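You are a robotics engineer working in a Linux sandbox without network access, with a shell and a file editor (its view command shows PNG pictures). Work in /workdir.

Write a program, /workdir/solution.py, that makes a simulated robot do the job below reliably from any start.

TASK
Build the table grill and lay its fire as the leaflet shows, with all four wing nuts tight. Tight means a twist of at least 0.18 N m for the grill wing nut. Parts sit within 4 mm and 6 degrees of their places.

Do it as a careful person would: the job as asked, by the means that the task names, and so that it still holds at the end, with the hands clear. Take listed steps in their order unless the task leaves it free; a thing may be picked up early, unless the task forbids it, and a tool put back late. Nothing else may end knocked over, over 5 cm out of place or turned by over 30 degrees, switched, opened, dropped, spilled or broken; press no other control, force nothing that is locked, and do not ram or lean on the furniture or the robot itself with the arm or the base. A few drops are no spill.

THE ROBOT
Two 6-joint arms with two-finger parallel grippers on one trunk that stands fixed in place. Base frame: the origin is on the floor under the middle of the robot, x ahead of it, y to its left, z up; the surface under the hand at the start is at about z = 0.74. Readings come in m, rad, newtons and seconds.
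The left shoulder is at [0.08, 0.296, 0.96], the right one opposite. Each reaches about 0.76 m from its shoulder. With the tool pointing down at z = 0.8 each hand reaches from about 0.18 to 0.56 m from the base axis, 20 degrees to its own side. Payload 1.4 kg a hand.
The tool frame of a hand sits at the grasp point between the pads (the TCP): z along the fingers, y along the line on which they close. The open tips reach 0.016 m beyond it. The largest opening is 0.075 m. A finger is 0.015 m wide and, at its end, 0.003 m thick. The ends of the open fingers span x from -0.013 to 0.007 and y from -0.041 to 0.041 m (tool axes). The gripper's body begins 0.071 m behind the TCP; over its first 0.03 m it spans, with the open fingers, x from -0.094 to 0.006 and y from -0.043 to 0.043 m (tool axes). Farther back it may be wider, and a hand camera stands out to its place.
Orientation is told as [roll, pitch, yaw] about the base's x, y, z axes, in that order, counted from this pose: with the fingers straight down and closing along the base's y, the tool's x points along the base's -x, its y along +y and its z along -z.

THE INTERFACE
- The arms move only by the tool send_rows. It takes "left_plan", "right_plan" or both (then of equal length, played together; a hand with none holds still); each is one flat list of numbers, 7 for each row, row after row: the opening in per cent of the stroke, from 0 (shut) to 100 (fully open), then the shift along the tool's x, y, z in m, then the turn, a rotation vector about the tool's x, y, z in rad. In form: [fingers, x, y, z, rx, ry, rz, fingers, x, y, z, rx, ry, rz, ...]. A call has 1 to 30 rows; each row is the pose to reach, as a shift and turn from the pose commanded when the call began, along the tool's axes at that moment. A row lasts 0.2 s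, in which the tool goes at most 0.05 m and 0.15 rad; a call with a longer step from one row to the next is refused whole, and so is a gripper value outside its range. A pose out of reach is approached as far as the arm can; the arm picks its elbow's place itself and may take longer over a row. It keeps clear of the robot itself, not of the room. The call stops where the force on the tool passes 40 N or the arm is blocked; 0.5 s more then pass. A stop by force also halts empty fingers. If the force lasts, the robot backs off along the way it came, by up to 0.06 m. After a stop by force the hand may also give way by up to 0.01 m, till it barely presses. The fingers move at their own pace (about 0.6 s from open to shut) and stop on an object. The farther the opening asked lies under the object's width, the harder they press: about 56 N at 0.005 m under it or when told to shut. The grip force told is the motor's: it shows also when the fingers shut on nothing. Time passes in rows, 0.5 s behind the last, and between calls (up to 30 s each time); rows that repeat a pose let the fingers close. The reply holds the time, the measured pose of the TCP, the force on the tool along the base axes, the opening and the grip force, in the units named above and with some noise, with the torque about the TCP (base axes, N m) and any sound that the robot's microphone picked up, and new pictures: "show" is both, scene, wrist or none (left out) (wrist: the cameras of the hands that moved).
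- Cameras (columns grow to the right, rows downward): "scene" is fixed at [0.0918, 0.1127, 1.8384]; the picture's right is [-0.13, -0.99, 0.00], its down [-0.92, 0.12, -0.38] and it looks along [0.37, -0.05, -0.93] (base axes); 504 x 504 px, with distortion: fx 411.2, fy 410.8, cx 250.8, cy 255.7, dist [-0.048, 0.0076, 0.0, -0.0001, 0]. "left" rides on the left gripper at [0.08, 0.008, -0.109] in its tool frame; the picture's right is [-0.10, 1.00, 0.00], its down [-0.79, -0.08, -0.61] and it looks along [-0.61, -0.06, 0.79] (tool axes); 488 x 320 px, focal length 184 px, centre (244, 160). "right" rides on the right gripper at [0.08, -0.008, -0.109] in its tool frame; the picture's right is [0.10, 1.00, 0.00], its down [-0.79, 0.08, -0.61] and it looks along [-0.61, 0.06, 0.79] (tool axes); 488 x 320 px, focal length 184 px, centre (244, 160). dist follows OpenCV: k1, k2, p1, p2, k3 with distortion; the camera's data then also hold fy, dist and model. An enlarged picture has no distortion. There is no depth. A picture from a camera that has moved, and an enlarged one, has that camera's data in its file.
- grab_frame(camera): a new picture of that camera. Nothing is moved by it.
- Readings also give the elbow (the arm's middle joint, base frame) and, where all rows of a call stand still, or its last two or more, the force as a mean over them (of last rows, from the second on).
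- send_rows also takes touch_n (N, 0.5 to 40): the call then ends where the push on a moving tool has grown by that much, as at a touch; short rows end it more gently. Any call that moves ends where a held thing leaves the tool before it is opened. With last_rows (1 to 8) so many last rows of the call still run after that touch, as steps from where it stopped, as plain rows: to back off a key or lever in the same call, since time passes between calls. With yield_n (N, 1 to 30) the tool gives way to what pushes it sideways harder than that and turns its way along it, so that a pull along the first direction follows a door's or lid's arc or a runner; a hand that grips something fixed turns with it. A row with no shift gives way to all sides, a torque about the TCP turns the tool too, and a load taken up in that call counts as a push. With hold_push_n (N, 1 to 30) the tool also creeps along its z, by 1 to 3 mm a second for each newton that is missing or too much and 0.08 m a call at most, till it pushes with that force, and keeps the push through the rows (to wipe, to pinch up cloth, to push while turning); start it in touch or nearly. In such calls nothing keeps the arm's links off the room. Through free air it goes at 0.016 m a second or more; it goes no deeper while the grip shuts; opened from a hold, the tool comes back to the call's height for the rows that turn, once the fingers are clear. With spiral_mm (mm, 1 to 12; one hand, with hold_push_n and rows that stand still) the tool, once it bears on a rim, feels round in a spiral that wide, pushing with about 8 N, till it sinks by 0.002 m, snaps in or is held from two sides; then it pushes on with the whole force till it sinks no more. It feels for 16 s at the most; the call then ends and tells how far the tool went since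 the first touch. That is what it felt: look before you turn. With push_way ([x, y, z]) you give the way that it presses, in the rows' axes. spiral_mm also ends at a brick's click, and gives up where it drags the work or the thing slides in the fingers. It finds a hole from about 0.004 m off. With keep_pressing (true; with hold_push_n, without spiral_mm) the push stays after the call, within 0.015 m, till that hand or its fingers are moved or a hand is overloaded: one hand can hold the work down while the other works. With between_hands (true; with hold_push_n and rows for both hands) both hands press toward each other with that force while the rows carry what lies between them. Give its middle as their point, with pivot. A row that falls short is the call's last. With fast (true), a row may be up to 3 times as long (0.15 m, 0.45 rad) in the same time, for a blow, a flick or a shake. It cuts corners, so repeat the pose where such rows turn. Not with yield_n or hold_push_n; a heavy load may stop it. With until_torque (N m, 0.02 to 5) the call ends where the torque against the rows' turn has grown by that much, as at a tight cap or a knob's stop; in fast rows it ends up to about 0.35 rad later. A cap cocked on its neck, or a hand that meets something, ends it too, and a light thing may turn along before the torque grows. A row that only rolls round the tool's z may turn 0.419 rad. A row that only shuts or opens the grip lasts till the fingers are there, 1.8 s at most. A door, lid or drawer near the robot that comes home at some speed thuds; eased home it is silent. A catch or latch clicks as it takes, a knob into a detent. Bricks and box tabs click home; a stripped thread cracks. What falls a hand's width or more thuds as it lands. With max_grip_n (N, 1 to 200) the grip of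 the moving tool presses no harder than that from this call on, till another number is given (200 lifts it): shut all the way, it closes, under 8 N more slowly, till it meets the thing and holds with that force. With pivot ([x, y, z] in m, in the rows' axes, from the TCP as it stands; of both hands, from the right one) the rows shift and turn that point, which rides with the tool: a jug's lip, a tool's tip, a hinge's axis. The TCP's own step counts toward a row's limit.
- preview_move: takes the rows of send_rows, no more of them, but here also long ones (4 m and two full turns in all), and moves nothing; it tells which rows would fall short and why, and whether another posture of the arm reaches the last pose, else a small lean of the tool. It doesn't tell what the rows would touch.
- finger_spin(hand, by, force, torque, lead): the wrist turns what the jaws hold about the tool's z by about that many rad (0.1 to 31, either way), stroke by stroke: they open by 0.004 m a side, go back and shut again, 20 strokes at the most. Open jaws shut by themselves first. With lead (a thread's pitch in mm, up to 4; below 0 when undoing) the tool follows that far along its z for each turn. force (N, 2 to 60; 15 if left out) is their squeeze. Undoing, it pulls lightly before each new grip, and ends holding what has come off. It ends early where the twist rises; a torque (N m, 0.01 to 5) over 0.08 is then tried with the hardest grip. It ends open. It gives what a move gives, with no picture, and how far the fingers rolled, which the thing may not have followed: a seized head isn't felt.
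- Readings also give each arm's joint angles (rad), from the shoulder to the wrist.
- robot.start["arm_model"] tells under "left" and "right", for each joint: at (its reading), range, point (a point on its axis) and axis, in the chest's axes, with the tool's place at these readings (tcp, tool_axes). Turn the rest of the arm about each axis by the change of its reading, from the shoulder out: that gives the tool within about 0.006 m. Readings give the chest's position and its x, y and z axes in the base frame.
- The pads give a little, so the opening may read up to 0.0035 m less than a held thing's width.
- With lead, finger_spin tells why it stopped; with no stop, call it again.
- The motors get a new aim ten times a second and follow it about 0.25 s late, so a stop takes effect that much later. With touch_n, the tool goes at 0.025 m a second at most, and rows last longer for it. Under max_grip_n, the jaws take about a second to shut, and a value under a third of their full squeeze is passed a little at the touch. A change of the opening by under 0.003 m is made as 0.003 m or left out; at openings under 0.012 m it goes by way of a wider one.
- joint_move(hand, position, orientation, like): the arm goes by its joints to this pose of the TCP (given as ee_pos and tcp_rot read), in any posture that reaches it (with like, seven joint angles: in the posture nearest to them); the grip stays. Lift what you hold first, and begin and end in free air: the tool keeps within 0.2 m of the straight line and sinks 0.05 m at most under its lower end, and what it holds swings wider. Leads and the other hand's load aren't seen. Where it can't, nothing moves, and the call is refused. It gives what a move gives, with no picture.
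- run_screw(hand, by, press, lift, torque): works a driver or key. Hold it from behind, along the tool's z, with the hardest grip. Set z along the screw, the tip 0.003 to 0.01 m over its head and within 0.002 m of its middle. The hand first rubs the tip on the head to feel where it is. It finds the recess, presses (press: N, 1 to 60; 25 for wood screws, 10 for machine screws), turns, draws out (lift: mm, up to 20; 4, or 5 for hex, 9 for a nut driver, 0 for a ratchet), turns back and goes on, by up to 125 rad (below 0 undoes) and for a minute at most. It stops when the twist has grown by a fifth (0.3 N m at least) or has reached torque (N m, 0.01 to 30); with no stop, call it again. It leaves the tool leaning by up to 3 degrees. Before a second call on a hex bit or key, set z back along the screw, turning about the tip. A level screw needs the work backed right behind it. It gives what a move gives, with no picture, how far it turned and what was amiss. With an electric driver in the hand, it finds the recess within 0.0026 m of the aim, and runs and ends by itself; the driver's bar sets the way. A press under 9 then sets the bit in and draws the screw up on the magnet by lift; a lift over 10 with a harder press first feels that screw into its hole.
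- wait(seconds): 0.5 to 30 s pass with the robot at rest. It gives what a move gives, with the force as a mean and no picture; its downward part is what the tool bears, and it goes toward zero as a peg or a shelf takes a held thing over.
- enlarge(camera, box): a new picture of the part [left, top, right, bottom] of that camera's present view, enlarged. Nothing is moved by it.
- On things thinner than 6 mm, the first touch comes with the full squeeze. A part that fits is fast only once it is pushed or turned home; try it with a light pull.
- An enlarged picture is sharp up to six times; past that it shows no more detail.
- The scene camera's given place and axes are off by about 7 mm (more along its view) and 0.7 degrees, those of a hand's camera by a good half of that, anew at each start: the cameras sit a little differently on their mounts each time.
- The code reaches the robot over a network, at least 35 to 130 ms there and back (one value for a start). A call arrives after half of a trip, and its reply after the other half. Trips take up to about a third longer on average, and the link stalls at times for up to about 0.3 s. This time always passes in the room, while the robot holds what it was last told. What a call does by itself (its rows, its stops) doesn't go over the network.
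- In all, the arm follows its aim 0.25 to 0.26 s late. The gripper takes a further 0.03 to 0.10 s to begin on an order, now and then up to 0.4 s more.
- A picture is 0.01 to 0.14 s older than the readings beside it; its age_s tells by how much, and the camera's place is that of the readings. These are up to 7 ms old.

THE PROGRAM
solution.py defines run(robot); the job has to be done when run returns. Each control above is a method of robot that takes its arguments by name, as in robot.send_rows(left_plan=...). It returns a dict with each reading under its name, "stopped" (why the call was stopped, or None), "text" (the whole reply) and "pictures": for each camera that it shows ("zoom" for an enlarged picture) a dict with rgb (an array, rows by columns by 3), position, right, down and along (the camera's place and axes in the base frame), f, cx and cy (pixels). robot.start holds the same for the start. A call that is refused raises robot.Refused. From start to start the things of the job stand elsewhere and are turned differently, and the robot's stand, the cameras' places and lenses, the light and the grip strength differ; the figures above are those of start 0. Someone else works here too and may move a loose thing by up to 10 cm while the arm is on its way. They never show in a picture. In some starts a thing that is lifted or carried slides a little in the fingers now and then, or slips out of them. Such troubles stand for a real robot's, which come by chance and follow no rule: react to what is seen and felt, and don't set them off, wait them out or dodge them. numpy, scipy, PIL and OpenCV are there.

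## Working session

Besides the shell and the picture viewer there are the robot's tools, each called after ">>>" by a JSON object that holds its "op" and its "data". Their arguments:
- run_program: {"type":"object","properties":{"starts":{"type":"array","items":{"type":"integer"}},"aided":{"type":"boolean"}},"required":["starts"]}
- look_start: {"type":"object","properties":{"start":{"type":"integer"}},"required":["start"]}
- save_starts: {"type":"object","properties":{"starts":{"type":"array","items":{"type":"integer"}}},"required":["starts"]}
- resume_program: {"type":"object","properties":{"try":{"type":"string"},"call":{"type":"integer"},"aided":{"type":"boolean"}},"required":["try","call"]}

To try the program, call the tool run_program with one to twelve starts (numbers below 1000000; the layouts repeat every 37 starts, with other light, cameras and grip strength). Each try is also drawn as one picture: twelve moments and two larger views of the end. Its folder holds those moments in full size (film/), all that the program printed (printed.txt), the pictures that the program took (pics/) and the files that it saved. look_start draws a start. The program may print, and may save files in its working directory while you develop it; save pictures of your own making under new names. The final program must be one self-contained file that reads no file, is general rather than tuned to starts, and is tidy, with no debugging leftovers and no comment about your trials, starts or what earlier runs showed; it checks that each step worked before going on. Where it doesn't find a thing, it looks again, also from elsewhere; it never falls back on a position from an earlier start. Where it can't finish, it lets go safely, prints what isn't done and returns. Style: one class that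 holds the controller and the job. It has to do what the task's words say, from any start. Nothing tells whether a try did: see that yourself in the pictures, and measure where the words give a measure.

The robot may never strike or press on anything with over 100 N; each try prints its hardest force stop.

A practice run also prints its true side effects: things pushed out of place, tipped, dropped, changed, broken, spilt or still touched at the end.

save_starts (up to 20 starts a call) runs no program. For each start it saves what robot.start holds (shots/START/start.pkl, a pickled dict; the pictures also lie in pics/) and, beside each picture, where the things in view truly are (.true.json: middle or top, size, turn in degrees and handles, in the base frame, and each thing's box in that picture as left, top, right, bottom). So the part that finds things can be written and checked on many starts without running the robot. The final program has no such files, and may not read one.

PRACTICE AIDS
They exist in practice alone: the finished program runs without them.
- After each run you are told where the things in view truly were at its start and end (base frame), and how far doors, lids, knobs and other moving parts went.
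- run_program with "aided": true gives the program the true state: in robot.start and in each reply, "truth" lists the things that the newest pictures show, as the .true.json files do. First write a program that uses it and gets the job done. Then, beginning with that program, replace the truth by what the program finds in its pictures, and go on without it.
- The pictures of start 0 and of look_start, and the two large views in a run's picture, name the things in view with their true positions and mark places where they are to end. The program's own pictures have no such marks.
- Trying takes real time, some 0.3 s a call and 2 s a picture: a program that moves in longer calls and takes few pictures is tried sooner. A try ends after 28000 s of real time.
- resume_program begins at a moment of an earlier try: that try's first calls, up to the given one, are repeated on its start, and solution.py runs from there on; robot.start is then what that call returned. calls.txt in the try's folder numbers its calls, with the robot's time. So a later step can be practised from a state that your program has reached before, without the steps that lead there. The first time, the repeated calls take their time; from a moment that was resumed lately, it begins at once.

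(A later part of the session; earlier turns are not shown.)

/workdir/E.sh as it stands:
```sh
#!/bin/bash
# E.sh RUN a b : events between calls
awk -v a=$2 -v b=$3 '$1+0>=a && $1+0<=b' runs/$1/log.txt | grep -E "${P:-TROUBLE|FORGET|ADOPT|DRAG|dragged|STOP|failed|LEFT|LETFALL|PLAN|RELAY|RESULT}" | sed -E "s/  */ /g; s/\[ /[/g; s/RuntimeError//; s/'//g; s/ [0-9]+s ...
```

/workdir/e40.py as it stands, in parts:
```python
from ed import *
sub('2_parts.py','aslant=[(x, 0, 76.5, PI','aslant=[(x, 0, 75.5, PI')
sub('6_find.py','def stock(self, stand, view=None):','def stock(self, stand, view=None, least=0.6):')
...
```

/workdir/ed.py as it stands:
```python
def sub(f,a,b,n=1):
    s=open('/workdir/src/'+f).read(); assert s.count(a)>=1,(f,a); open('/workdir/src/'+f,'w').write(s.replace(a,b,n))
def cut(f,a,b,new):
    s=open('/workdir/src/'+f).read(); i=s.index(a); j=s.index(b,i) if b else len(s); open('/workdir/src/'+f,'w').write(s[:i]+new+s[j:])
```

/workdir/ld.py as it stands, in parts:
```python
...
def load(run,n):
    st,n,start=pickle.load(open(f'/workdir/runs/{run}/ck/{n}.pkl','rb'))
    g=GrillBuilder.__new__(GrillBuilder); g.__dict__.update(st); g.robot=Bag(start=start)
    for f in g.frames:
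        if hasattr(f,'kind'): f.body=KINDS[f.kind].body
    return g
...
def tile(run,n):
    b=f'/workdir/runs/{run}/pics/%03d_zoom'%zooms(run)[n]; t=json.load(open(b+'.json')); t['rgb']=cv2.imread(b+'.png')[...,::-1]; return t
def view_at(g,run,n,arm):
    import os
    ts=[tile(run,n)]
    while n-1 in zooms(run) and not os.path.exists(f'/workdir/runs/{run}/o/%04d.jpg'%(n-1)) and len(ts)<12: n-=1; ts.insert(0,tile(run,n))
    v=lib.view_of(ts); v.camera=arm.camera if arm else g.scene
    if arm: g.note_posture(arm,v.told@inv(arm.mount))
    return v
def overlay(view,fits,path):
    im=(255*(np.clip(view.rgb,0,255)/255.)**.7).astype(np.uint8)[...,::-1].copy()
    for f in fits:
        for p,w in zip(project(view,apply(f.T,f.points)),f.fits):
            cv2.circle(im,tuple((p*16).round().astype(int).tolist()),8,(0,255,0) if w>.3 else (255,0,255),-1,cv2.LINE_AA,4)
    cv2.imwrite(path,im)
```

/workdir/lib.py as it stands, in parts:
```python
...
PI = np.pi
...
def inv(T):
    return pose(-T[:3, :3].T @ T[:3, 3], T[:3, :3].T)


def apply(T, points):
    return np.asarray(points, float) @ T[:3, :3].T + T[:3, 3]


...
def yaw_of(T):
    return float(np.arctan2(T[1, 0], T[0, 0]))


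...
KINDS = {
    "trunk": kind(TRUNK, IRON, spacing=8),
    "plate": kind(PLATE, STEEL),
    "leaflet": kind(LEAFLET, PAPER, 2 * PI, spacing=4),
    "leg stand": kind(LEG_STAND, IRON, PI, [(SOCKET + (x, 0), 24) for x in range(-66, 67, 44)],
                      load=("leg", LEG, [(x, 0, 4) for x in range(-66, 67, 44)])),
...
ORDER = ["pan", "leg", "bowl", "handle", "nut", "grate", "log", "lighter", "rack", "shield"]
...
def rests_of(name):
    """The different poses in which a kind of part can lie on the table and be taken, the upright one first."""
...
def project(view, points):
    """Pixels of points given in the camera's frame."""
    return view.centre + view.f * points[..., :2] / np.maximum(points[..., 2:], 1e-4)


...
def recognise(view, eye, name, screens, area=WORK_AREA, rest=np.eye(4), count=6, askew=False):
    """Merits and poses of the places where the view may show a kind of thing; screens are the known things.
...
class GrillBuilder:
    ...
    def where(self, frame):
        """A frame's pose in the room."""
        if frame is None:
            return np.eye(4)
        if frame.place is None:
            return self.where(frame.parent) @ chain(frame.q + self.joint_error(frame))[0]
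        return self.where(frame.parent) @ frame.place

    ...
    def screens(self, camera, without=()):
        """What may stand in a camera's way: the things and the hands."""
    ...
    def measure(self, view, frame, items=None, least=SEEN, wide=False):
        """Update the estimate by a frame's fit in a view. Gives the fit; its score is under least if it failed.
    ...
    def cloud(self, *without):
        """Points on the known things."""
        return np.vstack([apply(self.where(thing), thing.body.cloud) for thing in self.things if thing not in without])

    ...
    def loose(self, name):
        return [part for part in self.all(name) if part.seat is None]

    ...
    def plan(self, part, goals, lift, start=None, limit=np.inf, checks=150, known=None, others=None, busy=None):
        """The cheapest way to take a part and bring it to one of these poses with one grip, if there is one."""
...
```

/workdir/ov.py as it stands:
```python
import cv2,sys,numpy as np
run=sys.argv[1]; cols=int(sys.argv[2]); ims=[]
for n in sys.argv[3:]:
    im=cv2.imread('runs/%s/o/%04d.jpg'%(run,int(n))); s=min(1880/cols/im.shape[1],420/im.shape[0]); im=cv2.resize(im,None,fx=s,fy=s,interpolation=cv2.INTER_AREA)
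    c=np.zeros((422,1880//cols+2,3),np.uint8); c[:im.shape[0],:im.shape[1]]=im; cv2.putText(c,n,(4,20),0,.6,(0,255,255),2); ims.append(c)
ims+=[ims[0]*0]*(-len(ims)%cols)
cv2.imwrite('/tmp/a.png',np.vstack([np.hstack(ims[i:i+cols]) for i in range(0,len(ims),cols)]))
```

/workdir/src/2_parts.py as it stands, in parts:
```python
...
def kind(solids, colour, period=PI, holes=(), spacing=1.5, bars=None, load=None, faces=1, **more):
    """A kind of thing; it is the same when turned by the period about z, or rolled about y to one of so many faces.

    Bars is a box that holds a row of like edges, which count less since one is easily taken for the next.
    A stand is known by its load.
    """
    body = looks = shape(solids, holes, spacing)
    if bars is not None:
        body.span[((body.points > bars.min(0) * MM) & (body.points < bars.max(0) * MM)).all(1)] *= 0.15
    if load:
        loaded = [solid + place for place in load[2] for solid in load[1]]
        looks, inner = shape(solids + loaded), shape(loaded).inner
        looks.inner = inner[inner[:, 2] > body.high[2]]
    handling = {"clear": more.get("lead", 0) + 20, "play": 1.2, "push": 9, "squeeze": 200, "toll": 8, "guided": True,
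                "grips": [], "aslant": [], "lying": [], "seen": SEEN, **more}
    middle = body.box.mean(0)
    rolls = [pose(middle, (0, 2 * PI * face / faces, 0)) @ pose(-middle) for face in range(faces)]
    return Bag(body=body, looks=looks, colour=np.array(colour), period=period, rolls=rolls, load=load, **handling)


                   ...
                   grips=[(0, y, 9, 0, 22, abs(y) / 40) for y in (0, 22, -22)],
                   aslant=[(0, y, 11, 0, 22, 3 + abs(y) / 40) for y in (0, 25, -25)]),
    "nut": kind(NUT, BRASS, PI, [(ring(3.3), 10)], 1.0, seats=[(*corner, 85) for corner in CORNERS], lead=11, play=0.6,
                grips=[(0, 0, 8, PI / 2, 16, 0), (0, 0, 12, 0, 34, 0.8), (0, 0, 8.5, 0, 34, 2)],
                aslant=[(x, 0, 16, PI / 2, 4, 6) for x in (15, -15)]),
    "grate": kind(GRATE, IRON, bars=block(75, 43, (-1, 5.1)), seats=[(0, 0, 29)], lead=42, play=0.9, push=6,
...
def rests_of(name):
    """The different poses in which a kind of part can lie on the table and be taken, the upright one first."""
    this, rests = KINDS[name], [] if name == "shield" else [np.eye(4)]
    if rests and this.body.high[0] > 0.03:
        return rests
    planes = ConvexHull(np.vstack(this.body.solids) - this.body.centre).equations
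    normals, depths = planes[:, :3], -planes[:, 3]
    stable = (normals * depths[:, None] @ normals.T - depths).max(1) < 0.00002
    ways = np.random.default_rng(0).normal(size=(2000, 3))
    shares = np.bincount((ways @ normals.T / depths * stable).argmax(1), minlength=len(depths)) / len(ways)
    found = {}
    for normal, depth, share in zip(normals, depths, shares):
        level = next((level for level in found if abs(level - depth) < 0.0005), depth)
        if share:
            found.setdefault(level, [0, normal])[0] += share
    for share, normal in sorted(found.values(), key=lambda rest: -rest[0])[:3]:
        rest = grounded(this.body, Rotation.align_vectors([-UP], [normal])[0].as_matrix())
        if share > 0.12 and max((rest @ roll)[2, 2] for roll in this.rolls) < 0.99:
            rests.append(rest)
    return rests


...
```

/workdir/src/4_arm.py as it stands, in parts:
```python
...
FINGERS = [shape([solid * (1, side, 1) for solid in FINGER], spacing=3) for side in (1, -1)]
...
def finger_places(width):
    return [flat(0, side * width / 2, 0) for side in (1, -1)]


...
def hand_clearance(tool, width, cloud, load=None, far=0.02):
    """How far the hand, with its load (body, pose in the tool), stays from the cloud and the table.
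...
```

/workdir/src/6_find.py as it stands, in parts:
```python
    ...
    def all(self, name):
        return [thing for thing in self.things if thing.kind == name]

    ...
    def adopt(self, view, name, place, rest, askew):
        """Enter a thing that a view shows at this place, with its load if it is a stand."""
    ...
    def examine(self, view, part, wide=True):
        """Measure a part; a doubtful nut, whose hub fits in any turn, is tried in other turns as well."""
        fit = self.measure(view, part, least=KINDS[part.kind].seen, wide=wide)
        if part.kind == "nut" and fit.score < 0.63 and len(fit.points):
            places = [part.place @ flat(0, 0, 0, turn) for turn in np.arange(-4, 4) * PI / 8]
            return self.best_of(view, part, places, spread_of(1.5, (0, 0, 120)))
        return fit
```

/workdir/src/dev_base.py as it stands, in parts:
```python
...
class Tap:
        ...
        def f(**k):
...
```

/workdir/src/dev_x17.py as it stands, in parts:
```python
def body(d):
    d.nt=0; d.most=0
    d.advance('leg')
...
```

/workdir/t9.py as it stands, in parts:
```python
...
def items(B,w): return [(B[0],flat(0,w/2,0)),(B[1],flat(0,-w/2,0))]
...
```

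View /tmp/c.png

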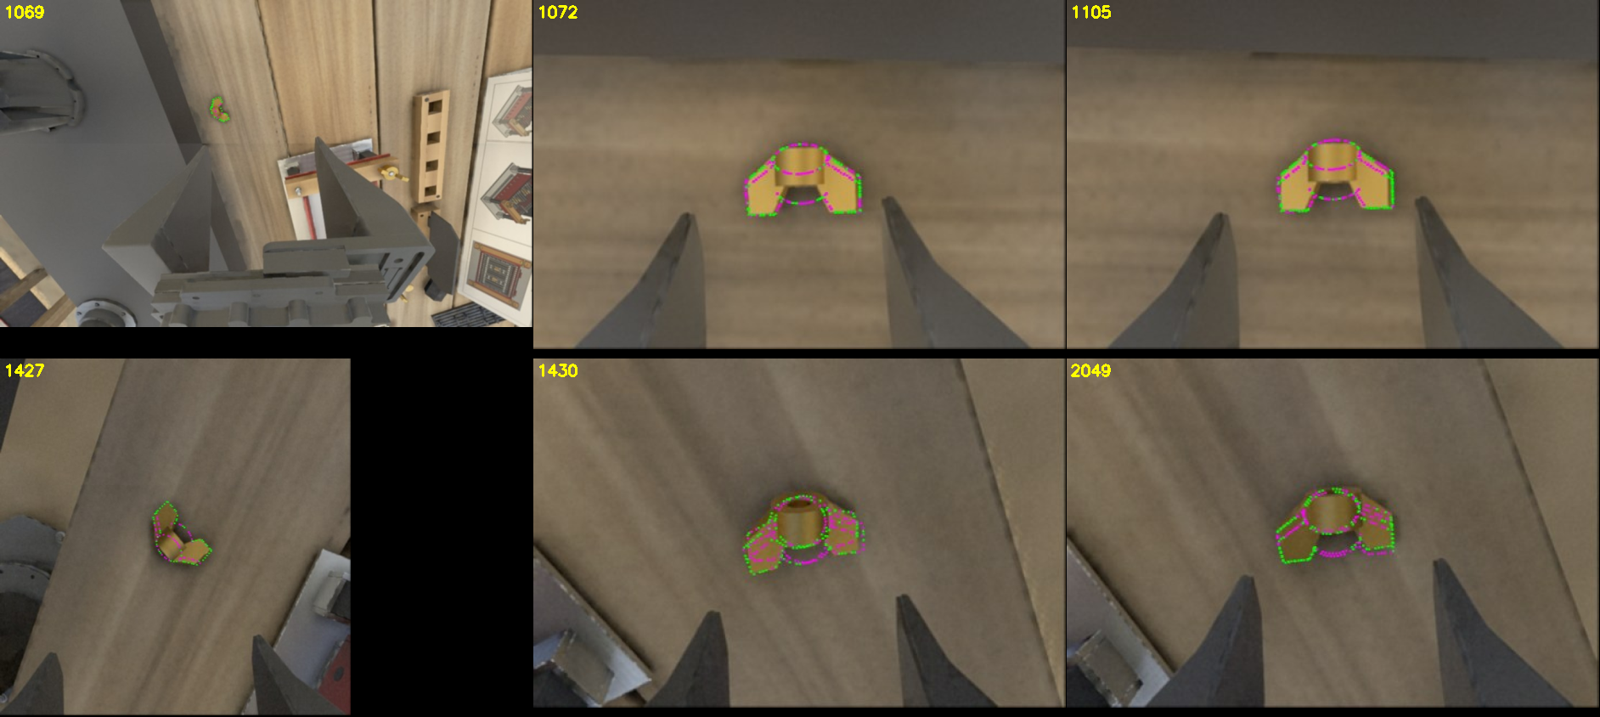

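```bash
cd /workdir && grep -E "prepared|ADOPT nut|FORGET nut" runs/070_start125/log.txt | head -4; cat > t92.py <<'EOF'
from ld import *
for n in ORDER: print(n,[(r[2,:3].round(2).tolist(),round(r[2,3]*1000,1)) for r in rests_of(n)])
this=KINDS['nut']; print(this.body.centre*1000)
planes = ConvexHull(np.vstack(this.body.solids) - this.body.centre).equations
normals, depths = planes[:, :3], -planes[:, 3]
stable = (normals * depths[:, None] @ normals.T - depths).max(1) < 0.00002
ways = np.random.default_rng(0).normal(size=(2000, 3))
shares = np.bincount((ways @ normals.T / depths * stable).argmax(1), minlength=len(depths)) / len(ways)
for n,d,s in zip(normals,depths,shares):
    if s: print(n.round(2).tolist(),round(d*1000,2),s)
EOF
timeout 100 python3 t92.py; grep -n "centre" src/1_geometry.py; sed -n '/^def grips_of/,/^def riding/p' src/4_arm.py; sed -n '/^def recognise/,$p' src/3_vision.py
```

```text
122 132s ADOPT nut [212.9 274.7 739.8] up [  0.   0. 100.] 
122 132s == CHECKPOINT prepared {} real 182 cpu 24
183 196s ADOPT nut [238.6 291.7 752.5] up [ -0.  80. -60.] 
187 199s ADOPT nut [238.5 292.6 752.5] up [  0.  80. -60.] 
pan [([0.0, 0.0, 1.0], np.float64(0.0))]
leg [([0.0, 0.0, 1.0], np.float64(0.0)), ([1.0, 0.0, 0.0], np.float64(8.0))]
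bowl [([0.0, 0.0, 1.0], np.float64(0.0))]
handle [([0.0, 0.0, 1.0], np.float64(0.0)), ([-1.0, 0.0, 0.0], np.float64(11.0))]
nut [([0.0, 0.0, 1.0], np.float64(0.0)), ([0.0, 0.8, -0.6], np.float64(12.4))]
grate [([0.0, 0.0, 1.0], np.float64(0.0))]
log [([0.0, 0.0, 1.0], np.float64(0.0)), ([0.0, 1.0, 0.0], np.float64(25.0))]
lighter [([0.0, 0.0, 1.0], np.float64(0.0)), ([-0.13, 0.99, 0.0], np.float64(8.9))]
rack [([0.0, 0.0, 1.0], np.float64(0.0))]
shield [([0.0, -1.0, 0.0], np.float64(1.5))]
[ 0.2 -0.   7.3]
[0.0, -0.8, 0.6] 8.02 0.12
[0.61, -0.41, -0.68] 10.61 0.0275
[0.61, 0.41, -0.68] 10.61 0.0285
[-0.2, -0.98, 0.0] 7.87 0.1185
[0.36, -0.93, -0.0] 7.93 0.085
[0.2, -0.98, -0.0] 7.81 0.0275
[0.36, 0.93, 0.0] 7.95 0.0795
[0.2, 0.98, -0.0] 7.82 0.036
[-0.0, 0.0, 1.0] 10.71 0.0585
[-0.0, 0.8, 0.6] 8.03 0.1115
[0.0, 0.0, -1.0] 7.29 0.1855
[-0.2, 0.98, 0.0] 7.88 0.122
101:def ring(radius, centre=(0, 0), sides=16):
103:    return np.c_[np.cos(angles), np.sin(angles)] * radius + centre
112:def walls(half_x, half_y, thick, z, centre=(0, 0)):
116:    return [s + (*centre, 0) for s in sides]
168:               solids=[s * MM for s in solids], box=block(*zip(low, high)), inner=inner[:40], centre=inner.mean(0))
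def grips_of(name, fallen=False):
    """All tool poses that take and that then hold a kind of part (in its frame), with the widths and the costs.

    One that has fallen over may be taken from all round, and with the very ends of the fingers; these take the
    fallen shield by its long edges.
    """
    this, grips = KINDS[name], []
    tilts = np.radians(np.arange(-180, 180, 7.5) if fallen else np.arange(-60, 61, 7.5))
    listed = this.grips + this.aslant + this.lying * fallen
    if fallen and name == "shield":
        listed = []
        for x, face, heading, tilt in product((0, 18, -18), (PI / 2, -PI / 2), (0, PI), tilts[abs(tilts) < 0.9]):
            tool = pose((x * MM, 0, 0.049), (face, 0, 0)) @ pointing(heading, tilt, 0)
            grips.append((tool, tool, 0.058, abs(x) / 18))
    for grip, side, tilt, short in product(listed, (PI / 2, -PI / 2), tilts, range(1 + fallen)):
        *point, angle, width, cost = grip
        middle, back = tool_pose(np.array(point) * MM, angle + side, tilt), pose(-PAD - UP * 0.003 * short)
        if hand_clearance(pose(UP) @ middle @ back, (width + 3) * MM, this.body.cloud + UP, far=0.001) > -0.001:
            axis = {"nut": 2.8 * middle[2, :3], "shield": 1.6 * middle[0, :3]}.get(name, np.eye(3)[0])
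            for lean in [0] if grip in this.grips else np.linspace(-0.27, 0.27, 15 if name == "shield" else 7):
                grips.append((middle @ pose(turn=lean * axis) @ back, middle @ back, width * MM,
                              cost + short + this.toll * abs(lean)))
    return [np.array(column) for column in zip(*grips)]


def pointing(heading, lean, roll):
    """The tool's pose with the shut fingers' ends on the origin, leaning so that they point along a heading."""
    turn = pose(turn=lean * np.array([np.sin(heading), -np.cos(heading), 0])) @ tool_pose((0, 0, 0), heading + roll)
    ends = apply(turn, FINGER_ENDS)
    return pose(-ends[ends[:, 2] < ends[:, 2].min() + 0.0005].mean(0)) @ turn


def riding(tool, way):
def recognise(view, eye, name, screens, area=WORK_AREA, rest=np.eye(4), count=6, askew=False):
    """Merits and poses of the places where the view may show a kind of thing; screens are the known things.

    One that is askew need not be level, and may lie over these.
    """
    mask, found = covered(view, screens), []
    wood = table_tint(view, eye, mask)
    if askew:
        mask = covered(view, [screen for screen in screens if (eye @ screen[1])[2, 3] > TABLE + 0.1])
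    spots = likely_spots(view, eye, name, rest, area, mask, wood, count)
    if name in LOOKALIKES and rest[2, 2] > 0.9:
        spots = [spot @ other for spot in spots[:3] for other in (np.eye(4), *LOOKALIKES[name])]
    spread = spread_of((4, 10 if name == "leaflet" else 4, 1.5), (5, 5, 50 if name == "plate" else 100))
    spread = carry(inv(rest)) @ np.diag(ASKEW if askew else spread)
    for spot in spots:
        fit = Bag(T=inv(eye) @ spot)
        for _ in range(2 if askew else 1):
            fit = align(view, [(KINDS[name].looks, np.eye(4))], fit.T, spread, screens)
        found.append((fit.score * (0.5 + contrast(view, name, fit.T, mask, wood)), eye @ fit.T))
    return sorted(found, key=lambda pair: -pair[0])
```

```bash
cd /workdir && P="." N=36 W=130 ./E.sh 070_start134 545 568; ls runs/070_start134/o | awk '$1+0>=545 && $1+0<=568' | tr '\n' ' '; python3 ov.py 070_start134 2 545 $(ls runs/070_start134/o | awk '$1+0>545 && $1+0<=567 {print $1+0}' | tail -2 | tr '\n' ' ') 708
```

```text
545 see plate 10 0.69 1011 [1.7 -0.5 0.6 0.8 -3. -6.2] m1.0
545 see grate 14 0.73 284 [-0.3 -0. -0.2 -0.4 0. 0.5] m0.6
545 see shield stand 16 0.66 273 [0.8 2.3 -2.7 4.5 -2.8 1.2] m0.5
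545 see leg stand 28 0.76 131 [-0. -2.4 0.6 -4.4 1. 0. ] m1.1
545 ADOPT handle [505 -61 741] up [-0. -0.1 100] 
545 see handle 35 0.87 137 [0.3 -0.3 0.4 -1.1 0.2 -0.3] m0.4
545 dragged [(array([1.3, -15]), 1)]
545 == CHECKPOINT piece handle real 786 cpu 101
545 PLAN handle 35 right cost 5.4 seat table pad [0. 0. 11] tilt -0 L 0.18 from [505 -61]
550 see handle 35 0.92 167 [-0.2 1. -0.3 0.2 -0.4 -1.2] m0.5
553 see handle 35 0.91 174 [0.2 0.3 -0.1 -0.1 -0.5 0.4] m0.4
556 see handle 35 0.90 179 [-0.1 0.2 -0.2 -0.4 0.1 -0.5] m0.3
559 see handle 35 0.90 181 [-0.1 -0.1 -0.3 -1. 0.6 0.6] m0.4
560 see nudge [-0.5 -0.7 11] -> [-0.1 -1.2 11] [-0.5 -14 32 -32 -5.6 -15]
562 see nudge [-0.1 -1.2 11] -> [-0.6 -0.8 11] [1.1 -17 35 -28 2.7 15]
563 see nudge [-0.6 -0.8 11] -> [-0.4 -1.7 11] [-1.9 -21 42 -37 1.9 9.1]
564 see nudge [-0.4 -1.7 11] -> [-0.6 -2. 10] [2.5 2. 2.7 -4.3 -9.4 -5.2]
566 see nudge [-0.5 -1.9 10] -> [-0.4 -1.9 10] [0.1 -1.7 3.6 -3.6 -1.1 0.1]
567 see nudge [-0.4 -1.9 10] -> [-0.4 -1.8 10] [-0.2 2.2 -4.3 3.7 1.1 -0. ]
567 TROUBLE handle (the right hand does not get into place) [take, take, grasp, close_in]
0545.jpg 0550.jpg 0553.jpg 0556.jpg 0559.jpg 
```

View /tmp/a.png

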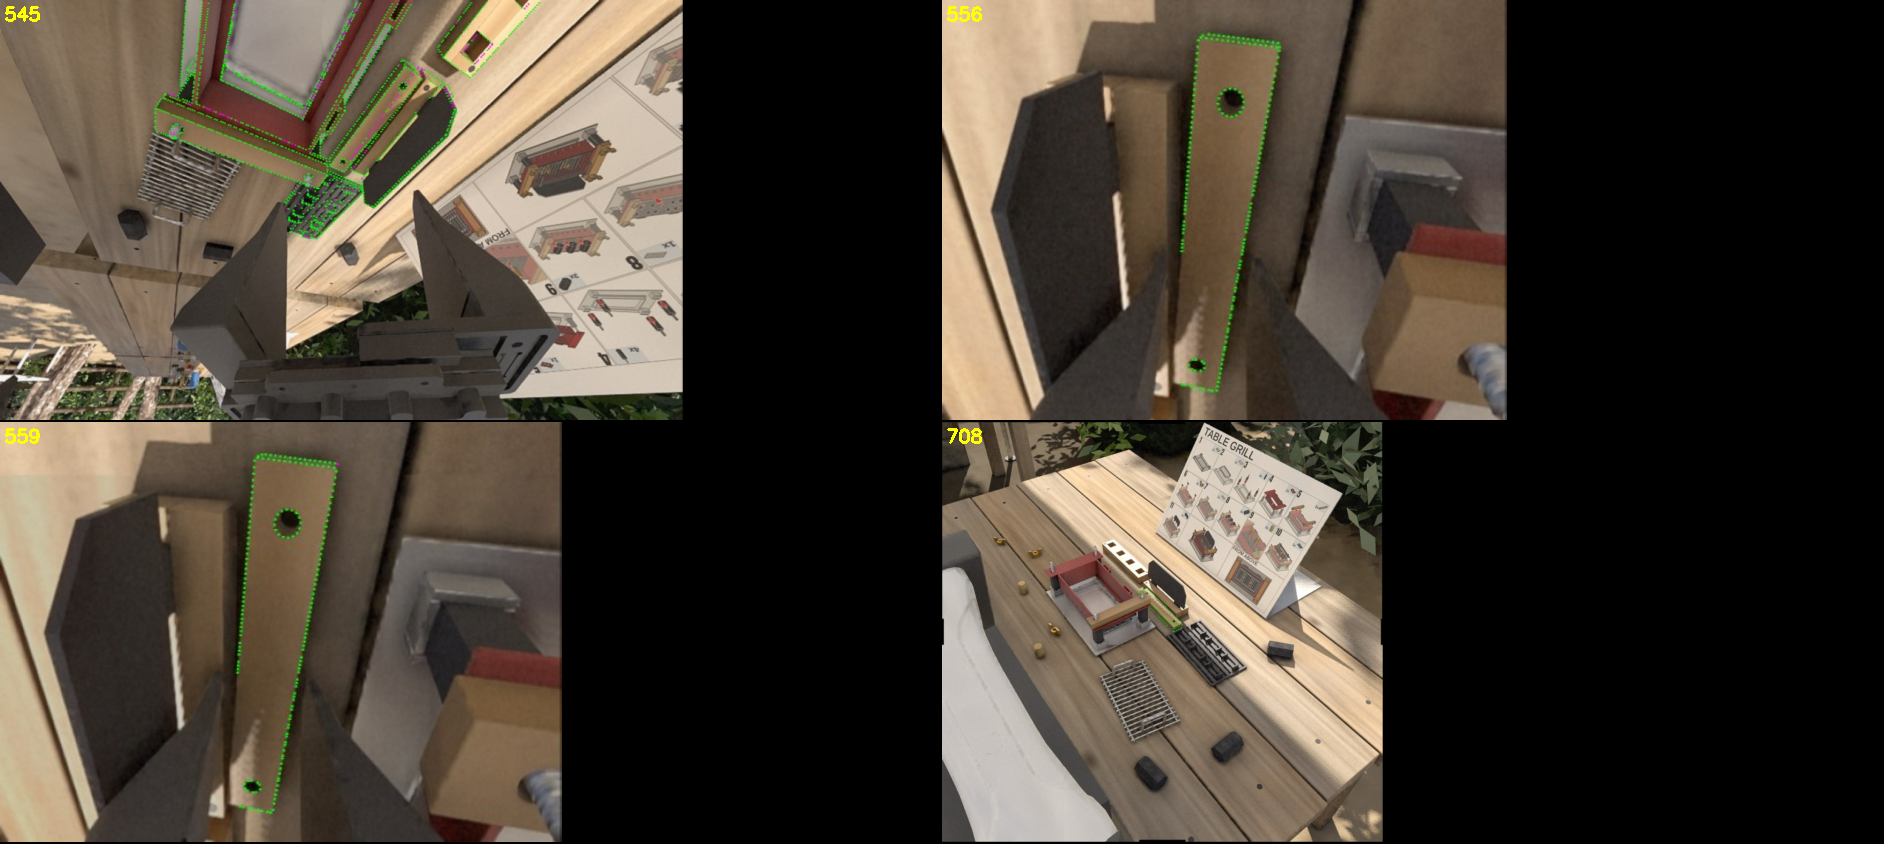

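```bash
cd /workdir && grep -m1 "PLAN handle 35" runs/070_start134/log.txt; grep "see shield stand" runs/070_start134/log.txt | cut -c1-100 | head; cat > t93.py <<'EOF'
from ld import *
run='070_start134'
g=load(run,545)
for t in g.all('shield stand')+g.all('shield')+g.all('leg stand')+g.all('handle')+[g.plate]: print(t.kind,g.where(t)[:3,3]*1000,'%.1f'%np.degrees(yaw_of(g.where(t))))
arm=g.arms[1]; h=g.loose('handle')[0]; st=g.all('shield stand')[0]
p=g.plan(h,[h.place],0); print(p and (p.cost,p.opening,p.arm.name))
T=h.place@p.take
for w in (p.opening,):
    print(hand_clearance(T,w,g.cloud(h)), [apply(T@pl,b.cloud)[apply(T@pl,b.cloud)[:,2].argmin()]*1000 for b,pl in zip(FINGERS,finger_places(w))])
arm.width=p.opening; arm.parked=False
v=view_at(g,run,550,arm); f=g.measure(v,h,wide=True)
eye=inv(g.where(arm.camera)); items=[(st.body,np.eye(4))]
f0=Bag(T=eye@g.where(st),points=st.body.points,fits=np.ones(len(st.body.points)))
overlay(v,[f,f0],'/tmp/b.jpg')
f2=g.measure(v,st,wide=True); print(f2.score,f2.step*1000)
overlay(v,[f,f2],'/tmp/c.jpg')
cv2.imwrite('/tmp/a.png',np.hstack([cv2.imread('/tmp/b.jpg'),cv2.imread('/tmp/c.jpg')]))
EOF
timeout 100 python3 t93.py; sed -n '/^def hand_clearance/,$p' src/4_arm.py
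```

```text
545 590s PLAN handle 35 right cost 5.4 seat table pad [ 0.  0. 11.] tilt -0 yaws 88 90 30 42 lean 0.18 from [505.5 -61.6]
13 8s    see shield stand 16 0.59 226 [ 0.2 -0.1 -0.9 -0.3  0.7  1.5] m0.4
76 94s    see shield stand 16 0.57 219 [ 0.6 -0.2 -0.2  1.   0.8  5.3] m0.9
83 106s    see shield stand 16 0.65 189 [-0.7 -0.9 -1.  -5.5 -1.9 -4. ] m1.0
90 117s    see shield stand 16 0.59 261 [ 0.6 -0.3  0.  -2.5 -0.  -0.3] m1.0
122 155s    see shield stand 16 0.68 233 [-0.3 -0.2 -0.2 -1.7  0.  -1.1] m0.9
529 553s    see shield stand 16 0.69 258 [-0.5 -0.8 -1.2  0.8 -0.6 -0.6] m0.4
545 590s    see shield stand 16 0.66 273 [ 0.8  2.3 -2.7  4.5 -2.8  1.2] m0.5
698 770s    see shield stand 16 0.66 255 [-0.3  1.5  2.1  1.5 -0.1 -0.4] m0.9
shield stand [536.6 -54.3 739.8] 90.8
shield [536.6 -54.3 743.8] 90.8
leg stand [536.4 117.  740. ] 90.5
handle [394.6 -93.1 811.8] 89.4
handle [505.5 -61.6 740. ] -2.4
plate [395.    7.  740.1] -90.5
None
def hand_clearance(tool, width, cloud, load=None, far=0.02):
    """How far the hand, with its load (body, pose in the tool), stays from the cloud and the table.

    The robot keeps its fingers off its own trunk as if they were wide open.
    """
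    cloud = cloud[norm(cloud - tool[:3, 3]) < 0.25]
    points = apply(inv(tool), cloud)
    trunk = (cloud[:, 0] < 0.167) & (cloud[:, 2] > 0.775)
    folded = np.c_[points[:, 0], abs(points[:, 1]) - np.where(trunk, STROKE, width) / 2, points[:, 2]]
    corners = [*(np.vstack(FINGERS[i].solids) + (0, side * width / 2, 0) for i, side in enumerate((1, -1))),
               *PALM.solids]
    tips = apply(tool, np.vstack([FINGER_ENDS + place[:3, 3] for place in finger_places(STROKE)]))
    room = min(clearance(FINGERS[0], folded, far), clearance(PALM, points, far + 0.004) - 0.004,
               clearance(KINDS["trunk"].body, tips, far) if trunk.any() else far)
    if load:
        room = min(room, clearance(load[0], apply(inv(load[1]), points), far))
        corners.append(apply(load[1], load[0].box))
    return min(room, apply(tool, np.vstack(corners))[:, 2].min() - TABLE)Traceback (most recent call last):
  File "/workdir/t93.py", line 7, in <module>
    T=h.place@p.take
              ^^^^^^
AttributeError: 'NoneType' object has no attribute 'take'
```

View /tmp/a.png

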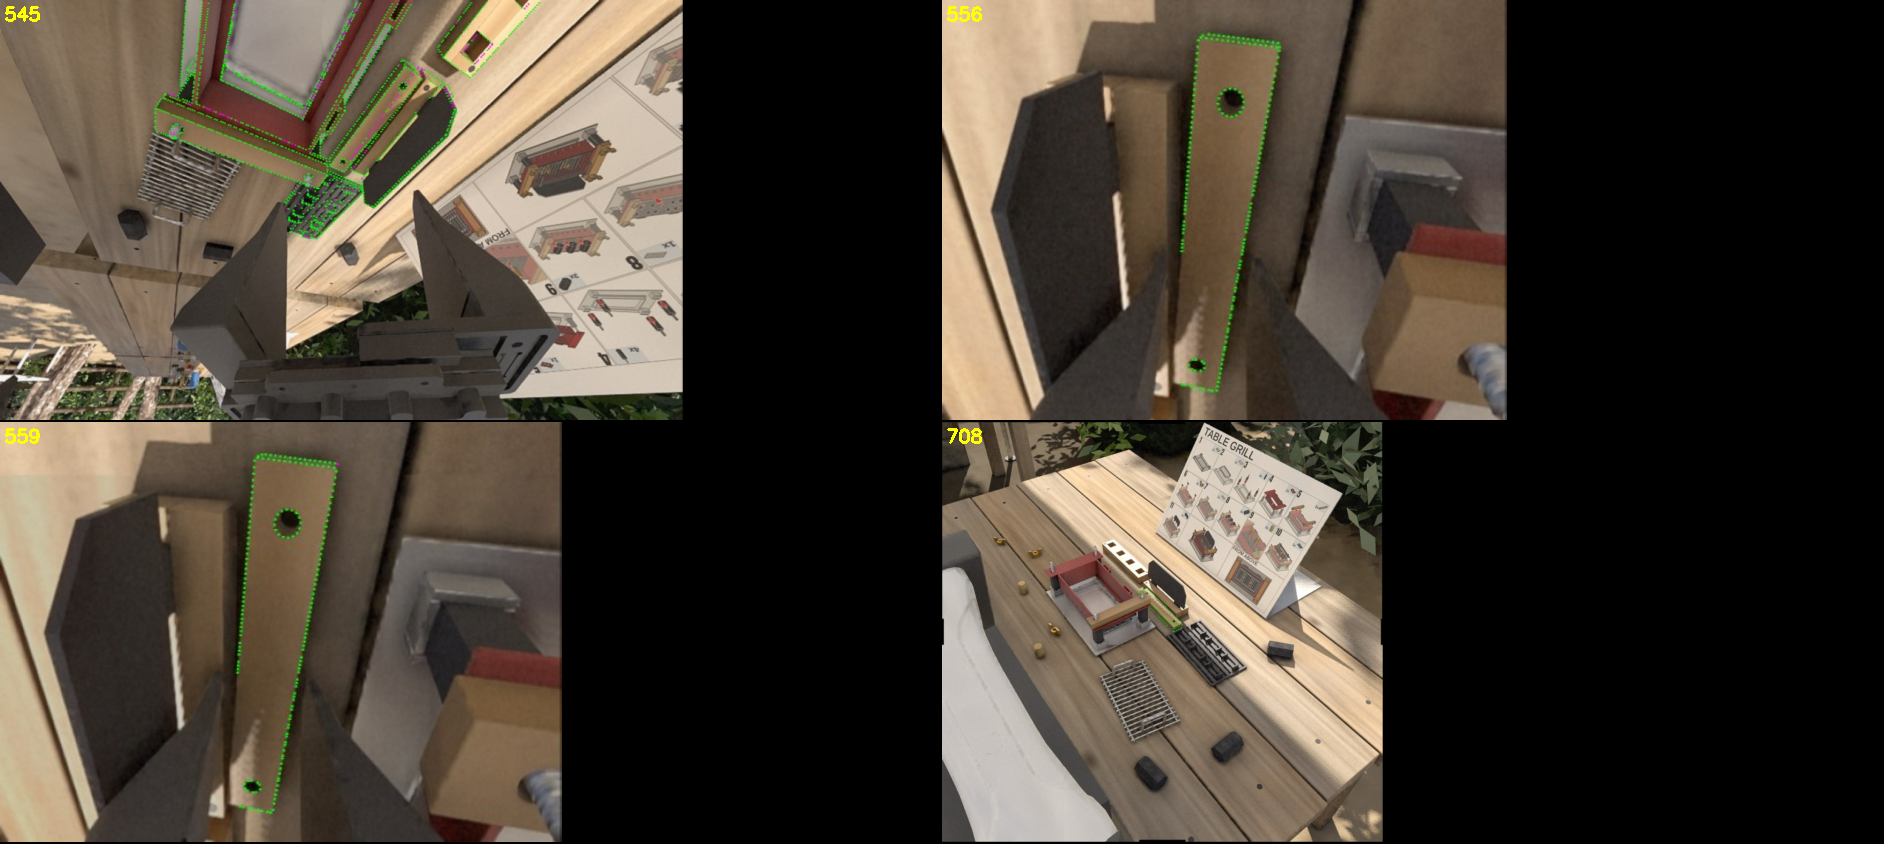

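```bash
cd /workdir && sed -n '119,191p' src/1_geometry.py; python3 - <<'EOF'
from ld import *
print({k:len(v.body.cloud) for k,v in KINDS.items()})
c=KINDS['shield stand'].body.cloud*1000; print(np.unique(c[c[:,2]>19][:,1].round(1)))
EOF
```

```text
def depth_in(planes, points):
    """How deep each point lies in a union of convex solids (negative outside)."""
    return -(np.tensordot(points, planes[..., :3], (1, 2)) + planes[..., 3]).max(2).min(1)


def shape(solids, holes=(), spacing=1.5):
    """Half-spaces, points along the real edges and inner points of a union of convex solids.

    A hole is an outline and a height: its rim is drawn on a face that looks up.
    """
    faces, edges = [], []
    for corners in solids:
        hull = ConvexHull(corners * MM)
        faces.append(np.unique(hull.equations.round(7), axis=0))
        for i, neighbours in enumerate(hull.neighbors):
            for k, j in enumerate(neighbours):
                first, second = hull.equations[i, :3], hull.equations[j, :3]
                if i < j and first @ second < 0.9999:
                    edges.append((*hull.points[np.delete(hull.simplices[i], k)], first, second))
    most = max(len(f) for f in faces)
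    planes = np.array([f[np.arange(most) % len(f)] for f in faces])
    solid_edges = len(edges)
    for rim, z in holes:
        rim = np.insert(rim, 2, z, axis=1) * MM
        for a, b in zip(rim, np.roll(rim, 1, 0)):
            inward = rim.mean(0) - (a + b) / 2
            edges.append((a, b, UP, inward / norm(inward)))
    start, end, first, second = np.array(edges).transpose(1, 0, 2)
    length = norm(end - start)
    count = np.maximum(1, (length / (spacing * MM)).round()).astype(int)
    edge = np.repeat(np.arange(len(edges)), count)
    along = np.concatenate([(np.arange(n) + 0.5) / n for n in count])
    points = start[edge] + along[:, None] * (end - start)[edge]
    tangent, first, second = ((end - start) / length[:, None])[edge], first[edge], second[edge]
    # Where solids adjoin, an edge that has matter on half or all of its round is a seam.
    side = np.cross(tangent, first)
    filled = sum(depth_in(planes, points + 0.0002 * (np.cos(a) * first + np.sin(a) * side)) > 0
                 for a in (np.arange(8) + 0.5) * PI / 4)
    soft = (first * second).sum(1) > 0.8
    alone = depth_in(planes, points + 0.0002 * (first + second)) < 0
    keep = (edge >= solid_edges) | (alone & (soft | (filled != 4)))
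    corners = np.vstack(solids) * MM
    low, high = corners.min(0), corners.max(0)
    inner = np.random.default_rng(0).uniform(low, high, (3000, 3))
    inner = np.r_[inner, low + high - inner]
    inner = inner[depth_in(planes, inner) > 0]
    cloud = points[np.unique((points / 0.003).round(), axis=0, return_index=True)[1]]
    return Bag(planes=planes, points=points[keep], tangent=tangent[keep], first=first[keep], second=second[keep],
               soft=soft[keep], span=(length / count)[edge][keep], low=low, high=high, cloud=cloud,
               solids=[s * MM for s in solids], box=block(*zip(low, high)), inner=inner[:40], centre=inner.mean(0))


def clearance(body, points, far=0.03):
    """How far the nearest of the points (in the body's frame) lies outside the body, at most far."""
    near = points[((points > body.low - far) & (points < body.high + far)).all(1)]
    return min(far, -depth_in(body.planes, near).max()) if len(near) else far


def hidden(body, eye, points, margin=-0.00015):
    """Which points the body, grown by the margin, hides from the eye (all in its frame)."""
    rays = (points - eye).astype(np.float32)
    result = np.zeros(len(points), bool)
    with np.errstate(divide="ignore", invalid="ignore"):
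        ends = np.sort([(body.low - 0.004 - eye) / rays, (body.high + 0.004 - eye) / rays], axis=0)
        near = np.flatnonzero(ends[0].max(1) < np.minimum(ends[1].min(1), 1))
        if not len(near):
            return result
        rate = np.tensordot(body.planes[..., :3].astype(np.float32), rays[near], (2, 1))
        meet = (margin - body.planes[..., 3] - body.planes[..., :3] @ eye)[..., None].astype(np.float32) / rate
    enter = np.where(rate < 0, meet, 0).max(1)
    leave = np.where(rate >= 0, meet, 1).min(1)
    result[near] = (enter < np.minimum(leave, 1)).any(0)
    return result
{'trunk': 3068, 'plate': 1524, 'leaflet': 2572, 'leg stand': 392, 'shield stand': 256, 'pan': 624, 'leg': 204, 'bowl': 1860, 'handle': 248, 'nut': 154, 'grate': 2372, 'log': 162, 'lighter': 228, 'rack': 2606, 'shield': 162}
[-20.  -19.3 -17.8 -16.3 -14.8 -13.3 -11.9 -10.4  -8.9  -7.4  -5.9  -4.4  -3.   -1.5   1.5   3.    4.4   5.9   7.4   8.9  10.4  11.9  13.3  14.8  16.3  17.8  19.3  20. ]
```

```bash
cd /workdir && cat > e43.py <<'EOF'
from ed import *
sub('2_parts.py','''        looks.inner = inner[inner[:, 2] > body.high[2]]
''','''        looks.inner = inner[inner[:, 2] > body.high[2]]
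        body.cloud = np.r_[body.cloud, np.mgrid[-1:1:40j, -1:1:11j, 1:2].reshape(3, -1).T * body.high]
''')
sub('2_parts.py','''    A stand is known by its load.
''','''    A stand is known by its load; its broad top is an obstacle all over, not only along its edges.
''')
sub('2_parts.py','for y in (0, 25, -25)]),','for y in (0, 25, -25, 62, -62)]),')
sub('2_parts.py','''                aslant=[(x, 0, 16, PI / 2, 4, 6) for x in (15, -15)]),''','''                aslant=[(x, 0, 16, PI / 2, 4, 6) for x in (15, -15)], lying=[(0, 0, 12, 0, 34, 1)]),''')
sub('2_parts.py','''        level = next((level for level in found if abs(level - depth) < 0.0005), depth)
        if share:
            found.setdefault(level, [0, normal])[0] += share
''','''        level = next((level for level, _ in found if abs(level - depth) < 0.0005), depth)
        slope = abs(normal[2]).round(1)
        if share:
            found.setdefault((level, slope), [0, normal if slope else normal.round()])[0] += share
''')
EOF
python3 e43.py; cat > t94.py <<'EOF'
from ld import *
import time
for n in ORDER: print(n,[r[2,:].round(3).tolist() for r in rests_of(n)[1:]],end='; ')
print()
ims=[]
for run,ck,ns in (('070_start116',1069,(1069,1072,1105)),('070_start125',1414,(183,187,1213,1423,1427,1430,2046,2049))):
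    for n in ns:
        cks=[int(f[:-4]) for f in __import__('os').listdir(f'runs/{run}/ck')]; g=load(run,min(cks,key=lambda c:abs(c-n)))
        for t in g.loose('nut'):
            if t.place[0,3]<0.26: g.things.remove(t)
        t=tile(run,n); arm=None if t['position'][2]>1.5 else g.arms[0]
        if arm: arm.width=0.075 if n not in (1072,1105,1430,2049) else 0.05
        v=view_at(g,run,n,arm); c=np.array((0.18,0.247) if '116' in run else (0.239,0.294))
        out=[]; best=(0,)
        for rest in rests_of('nut'):
            r=recognise(v,g.where(v.camera),'nut',g.screens(v.camera),c+np.array([[-.06],[.06]]),rest)
            out.append('%.2f'%r[0][0] if r else '-')
            if r and r[0][0]>best[0]: best=(*r[0],rest)
        if best[0]:
            g.adopt(v,'nut',best[1],best[2],False); nut=g.things[-1]; f=g.examine(v,nut)
            print(run[-3:],n,out,'exam %.2f'%f.score,nut.place[2,:3]*100)
            overlay(v,[f],'/tmp/b.jpg'); im=cv2.imread('/tmp/b.jpg'); p=project(v,apply(f.T,nut.body.centre[None]))[0]; k=300/(v.f*0.06/f.T[2,3])
            ims.append(cv2.warpAffine(im,np.float32([[k,0,150-k*p[0]],[0,k,150-k*p[1]]]),(300,300)))
ims+=[ims[0]*0]*(-len(ims)%4)
cv2.imwrite('/tmp/a.png',np.vstack([np.hstack(ims[i:i+4]) for i in range(0,len(ims),4)]))
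EOF
timeout 200 python3 t94.py
```

```text
pan []; leg [[1.0, 0.0, 0.0, 0.008]]; bowl []; handle [[-1.0, 0.0, 0.0, 0.011]]; nut [[0.0, 1.0, 0.0, 0.008], [0.0, 0.8, -0.6, 0.012]]; grate []; log [[0.0, 1.0, 0.0, 0.025]]; lighter [[0.0, 1.0, 0.0, 0.009]]; rack []; shield []; 
116 1069 ['0.43', '0.94', '0.91'] exam 0.72 [  0. 100.  -0.]
116 1072 ['0.24', '0.70', '0.45'] exam 0.78 [33.7 94.2 -0.1]
116 1105 ['0.25', '0.65', '0.39'] exam 0.77 [34.  94.  -0.1]
125 183 ['0.50', '0.77', '0.75'] exam 0.60 [  0.9 100.   -0. ]
125 187 ['0.28', '0.68', '0.53'] exam 0.70 [-38.1  92.5  -0.2]
125 1213 ['0.43', '0.89', '0.87'] exam 0.78 [ -0. 100.  -0.]
125 1423 ['0.46', '1.01', '0.73'] exam 0.77 [  0. 100.   0.]
125 1427 ['0.30', '0.81', '0.53'] exam 0.63 [ -0. 100.   0.]
125 1430 ['0.27', '0.62', '0.40'] exam 0.77 [-31.2  95.    0.5]
125 2046 ['0.32', '0.80', '0.52'] exam 0.63 [ -0. 100.   0.]
125 2049 ['0.36', '0.68', '0.47'] exam 0.57 [ -2.4 100.    0. ]
```

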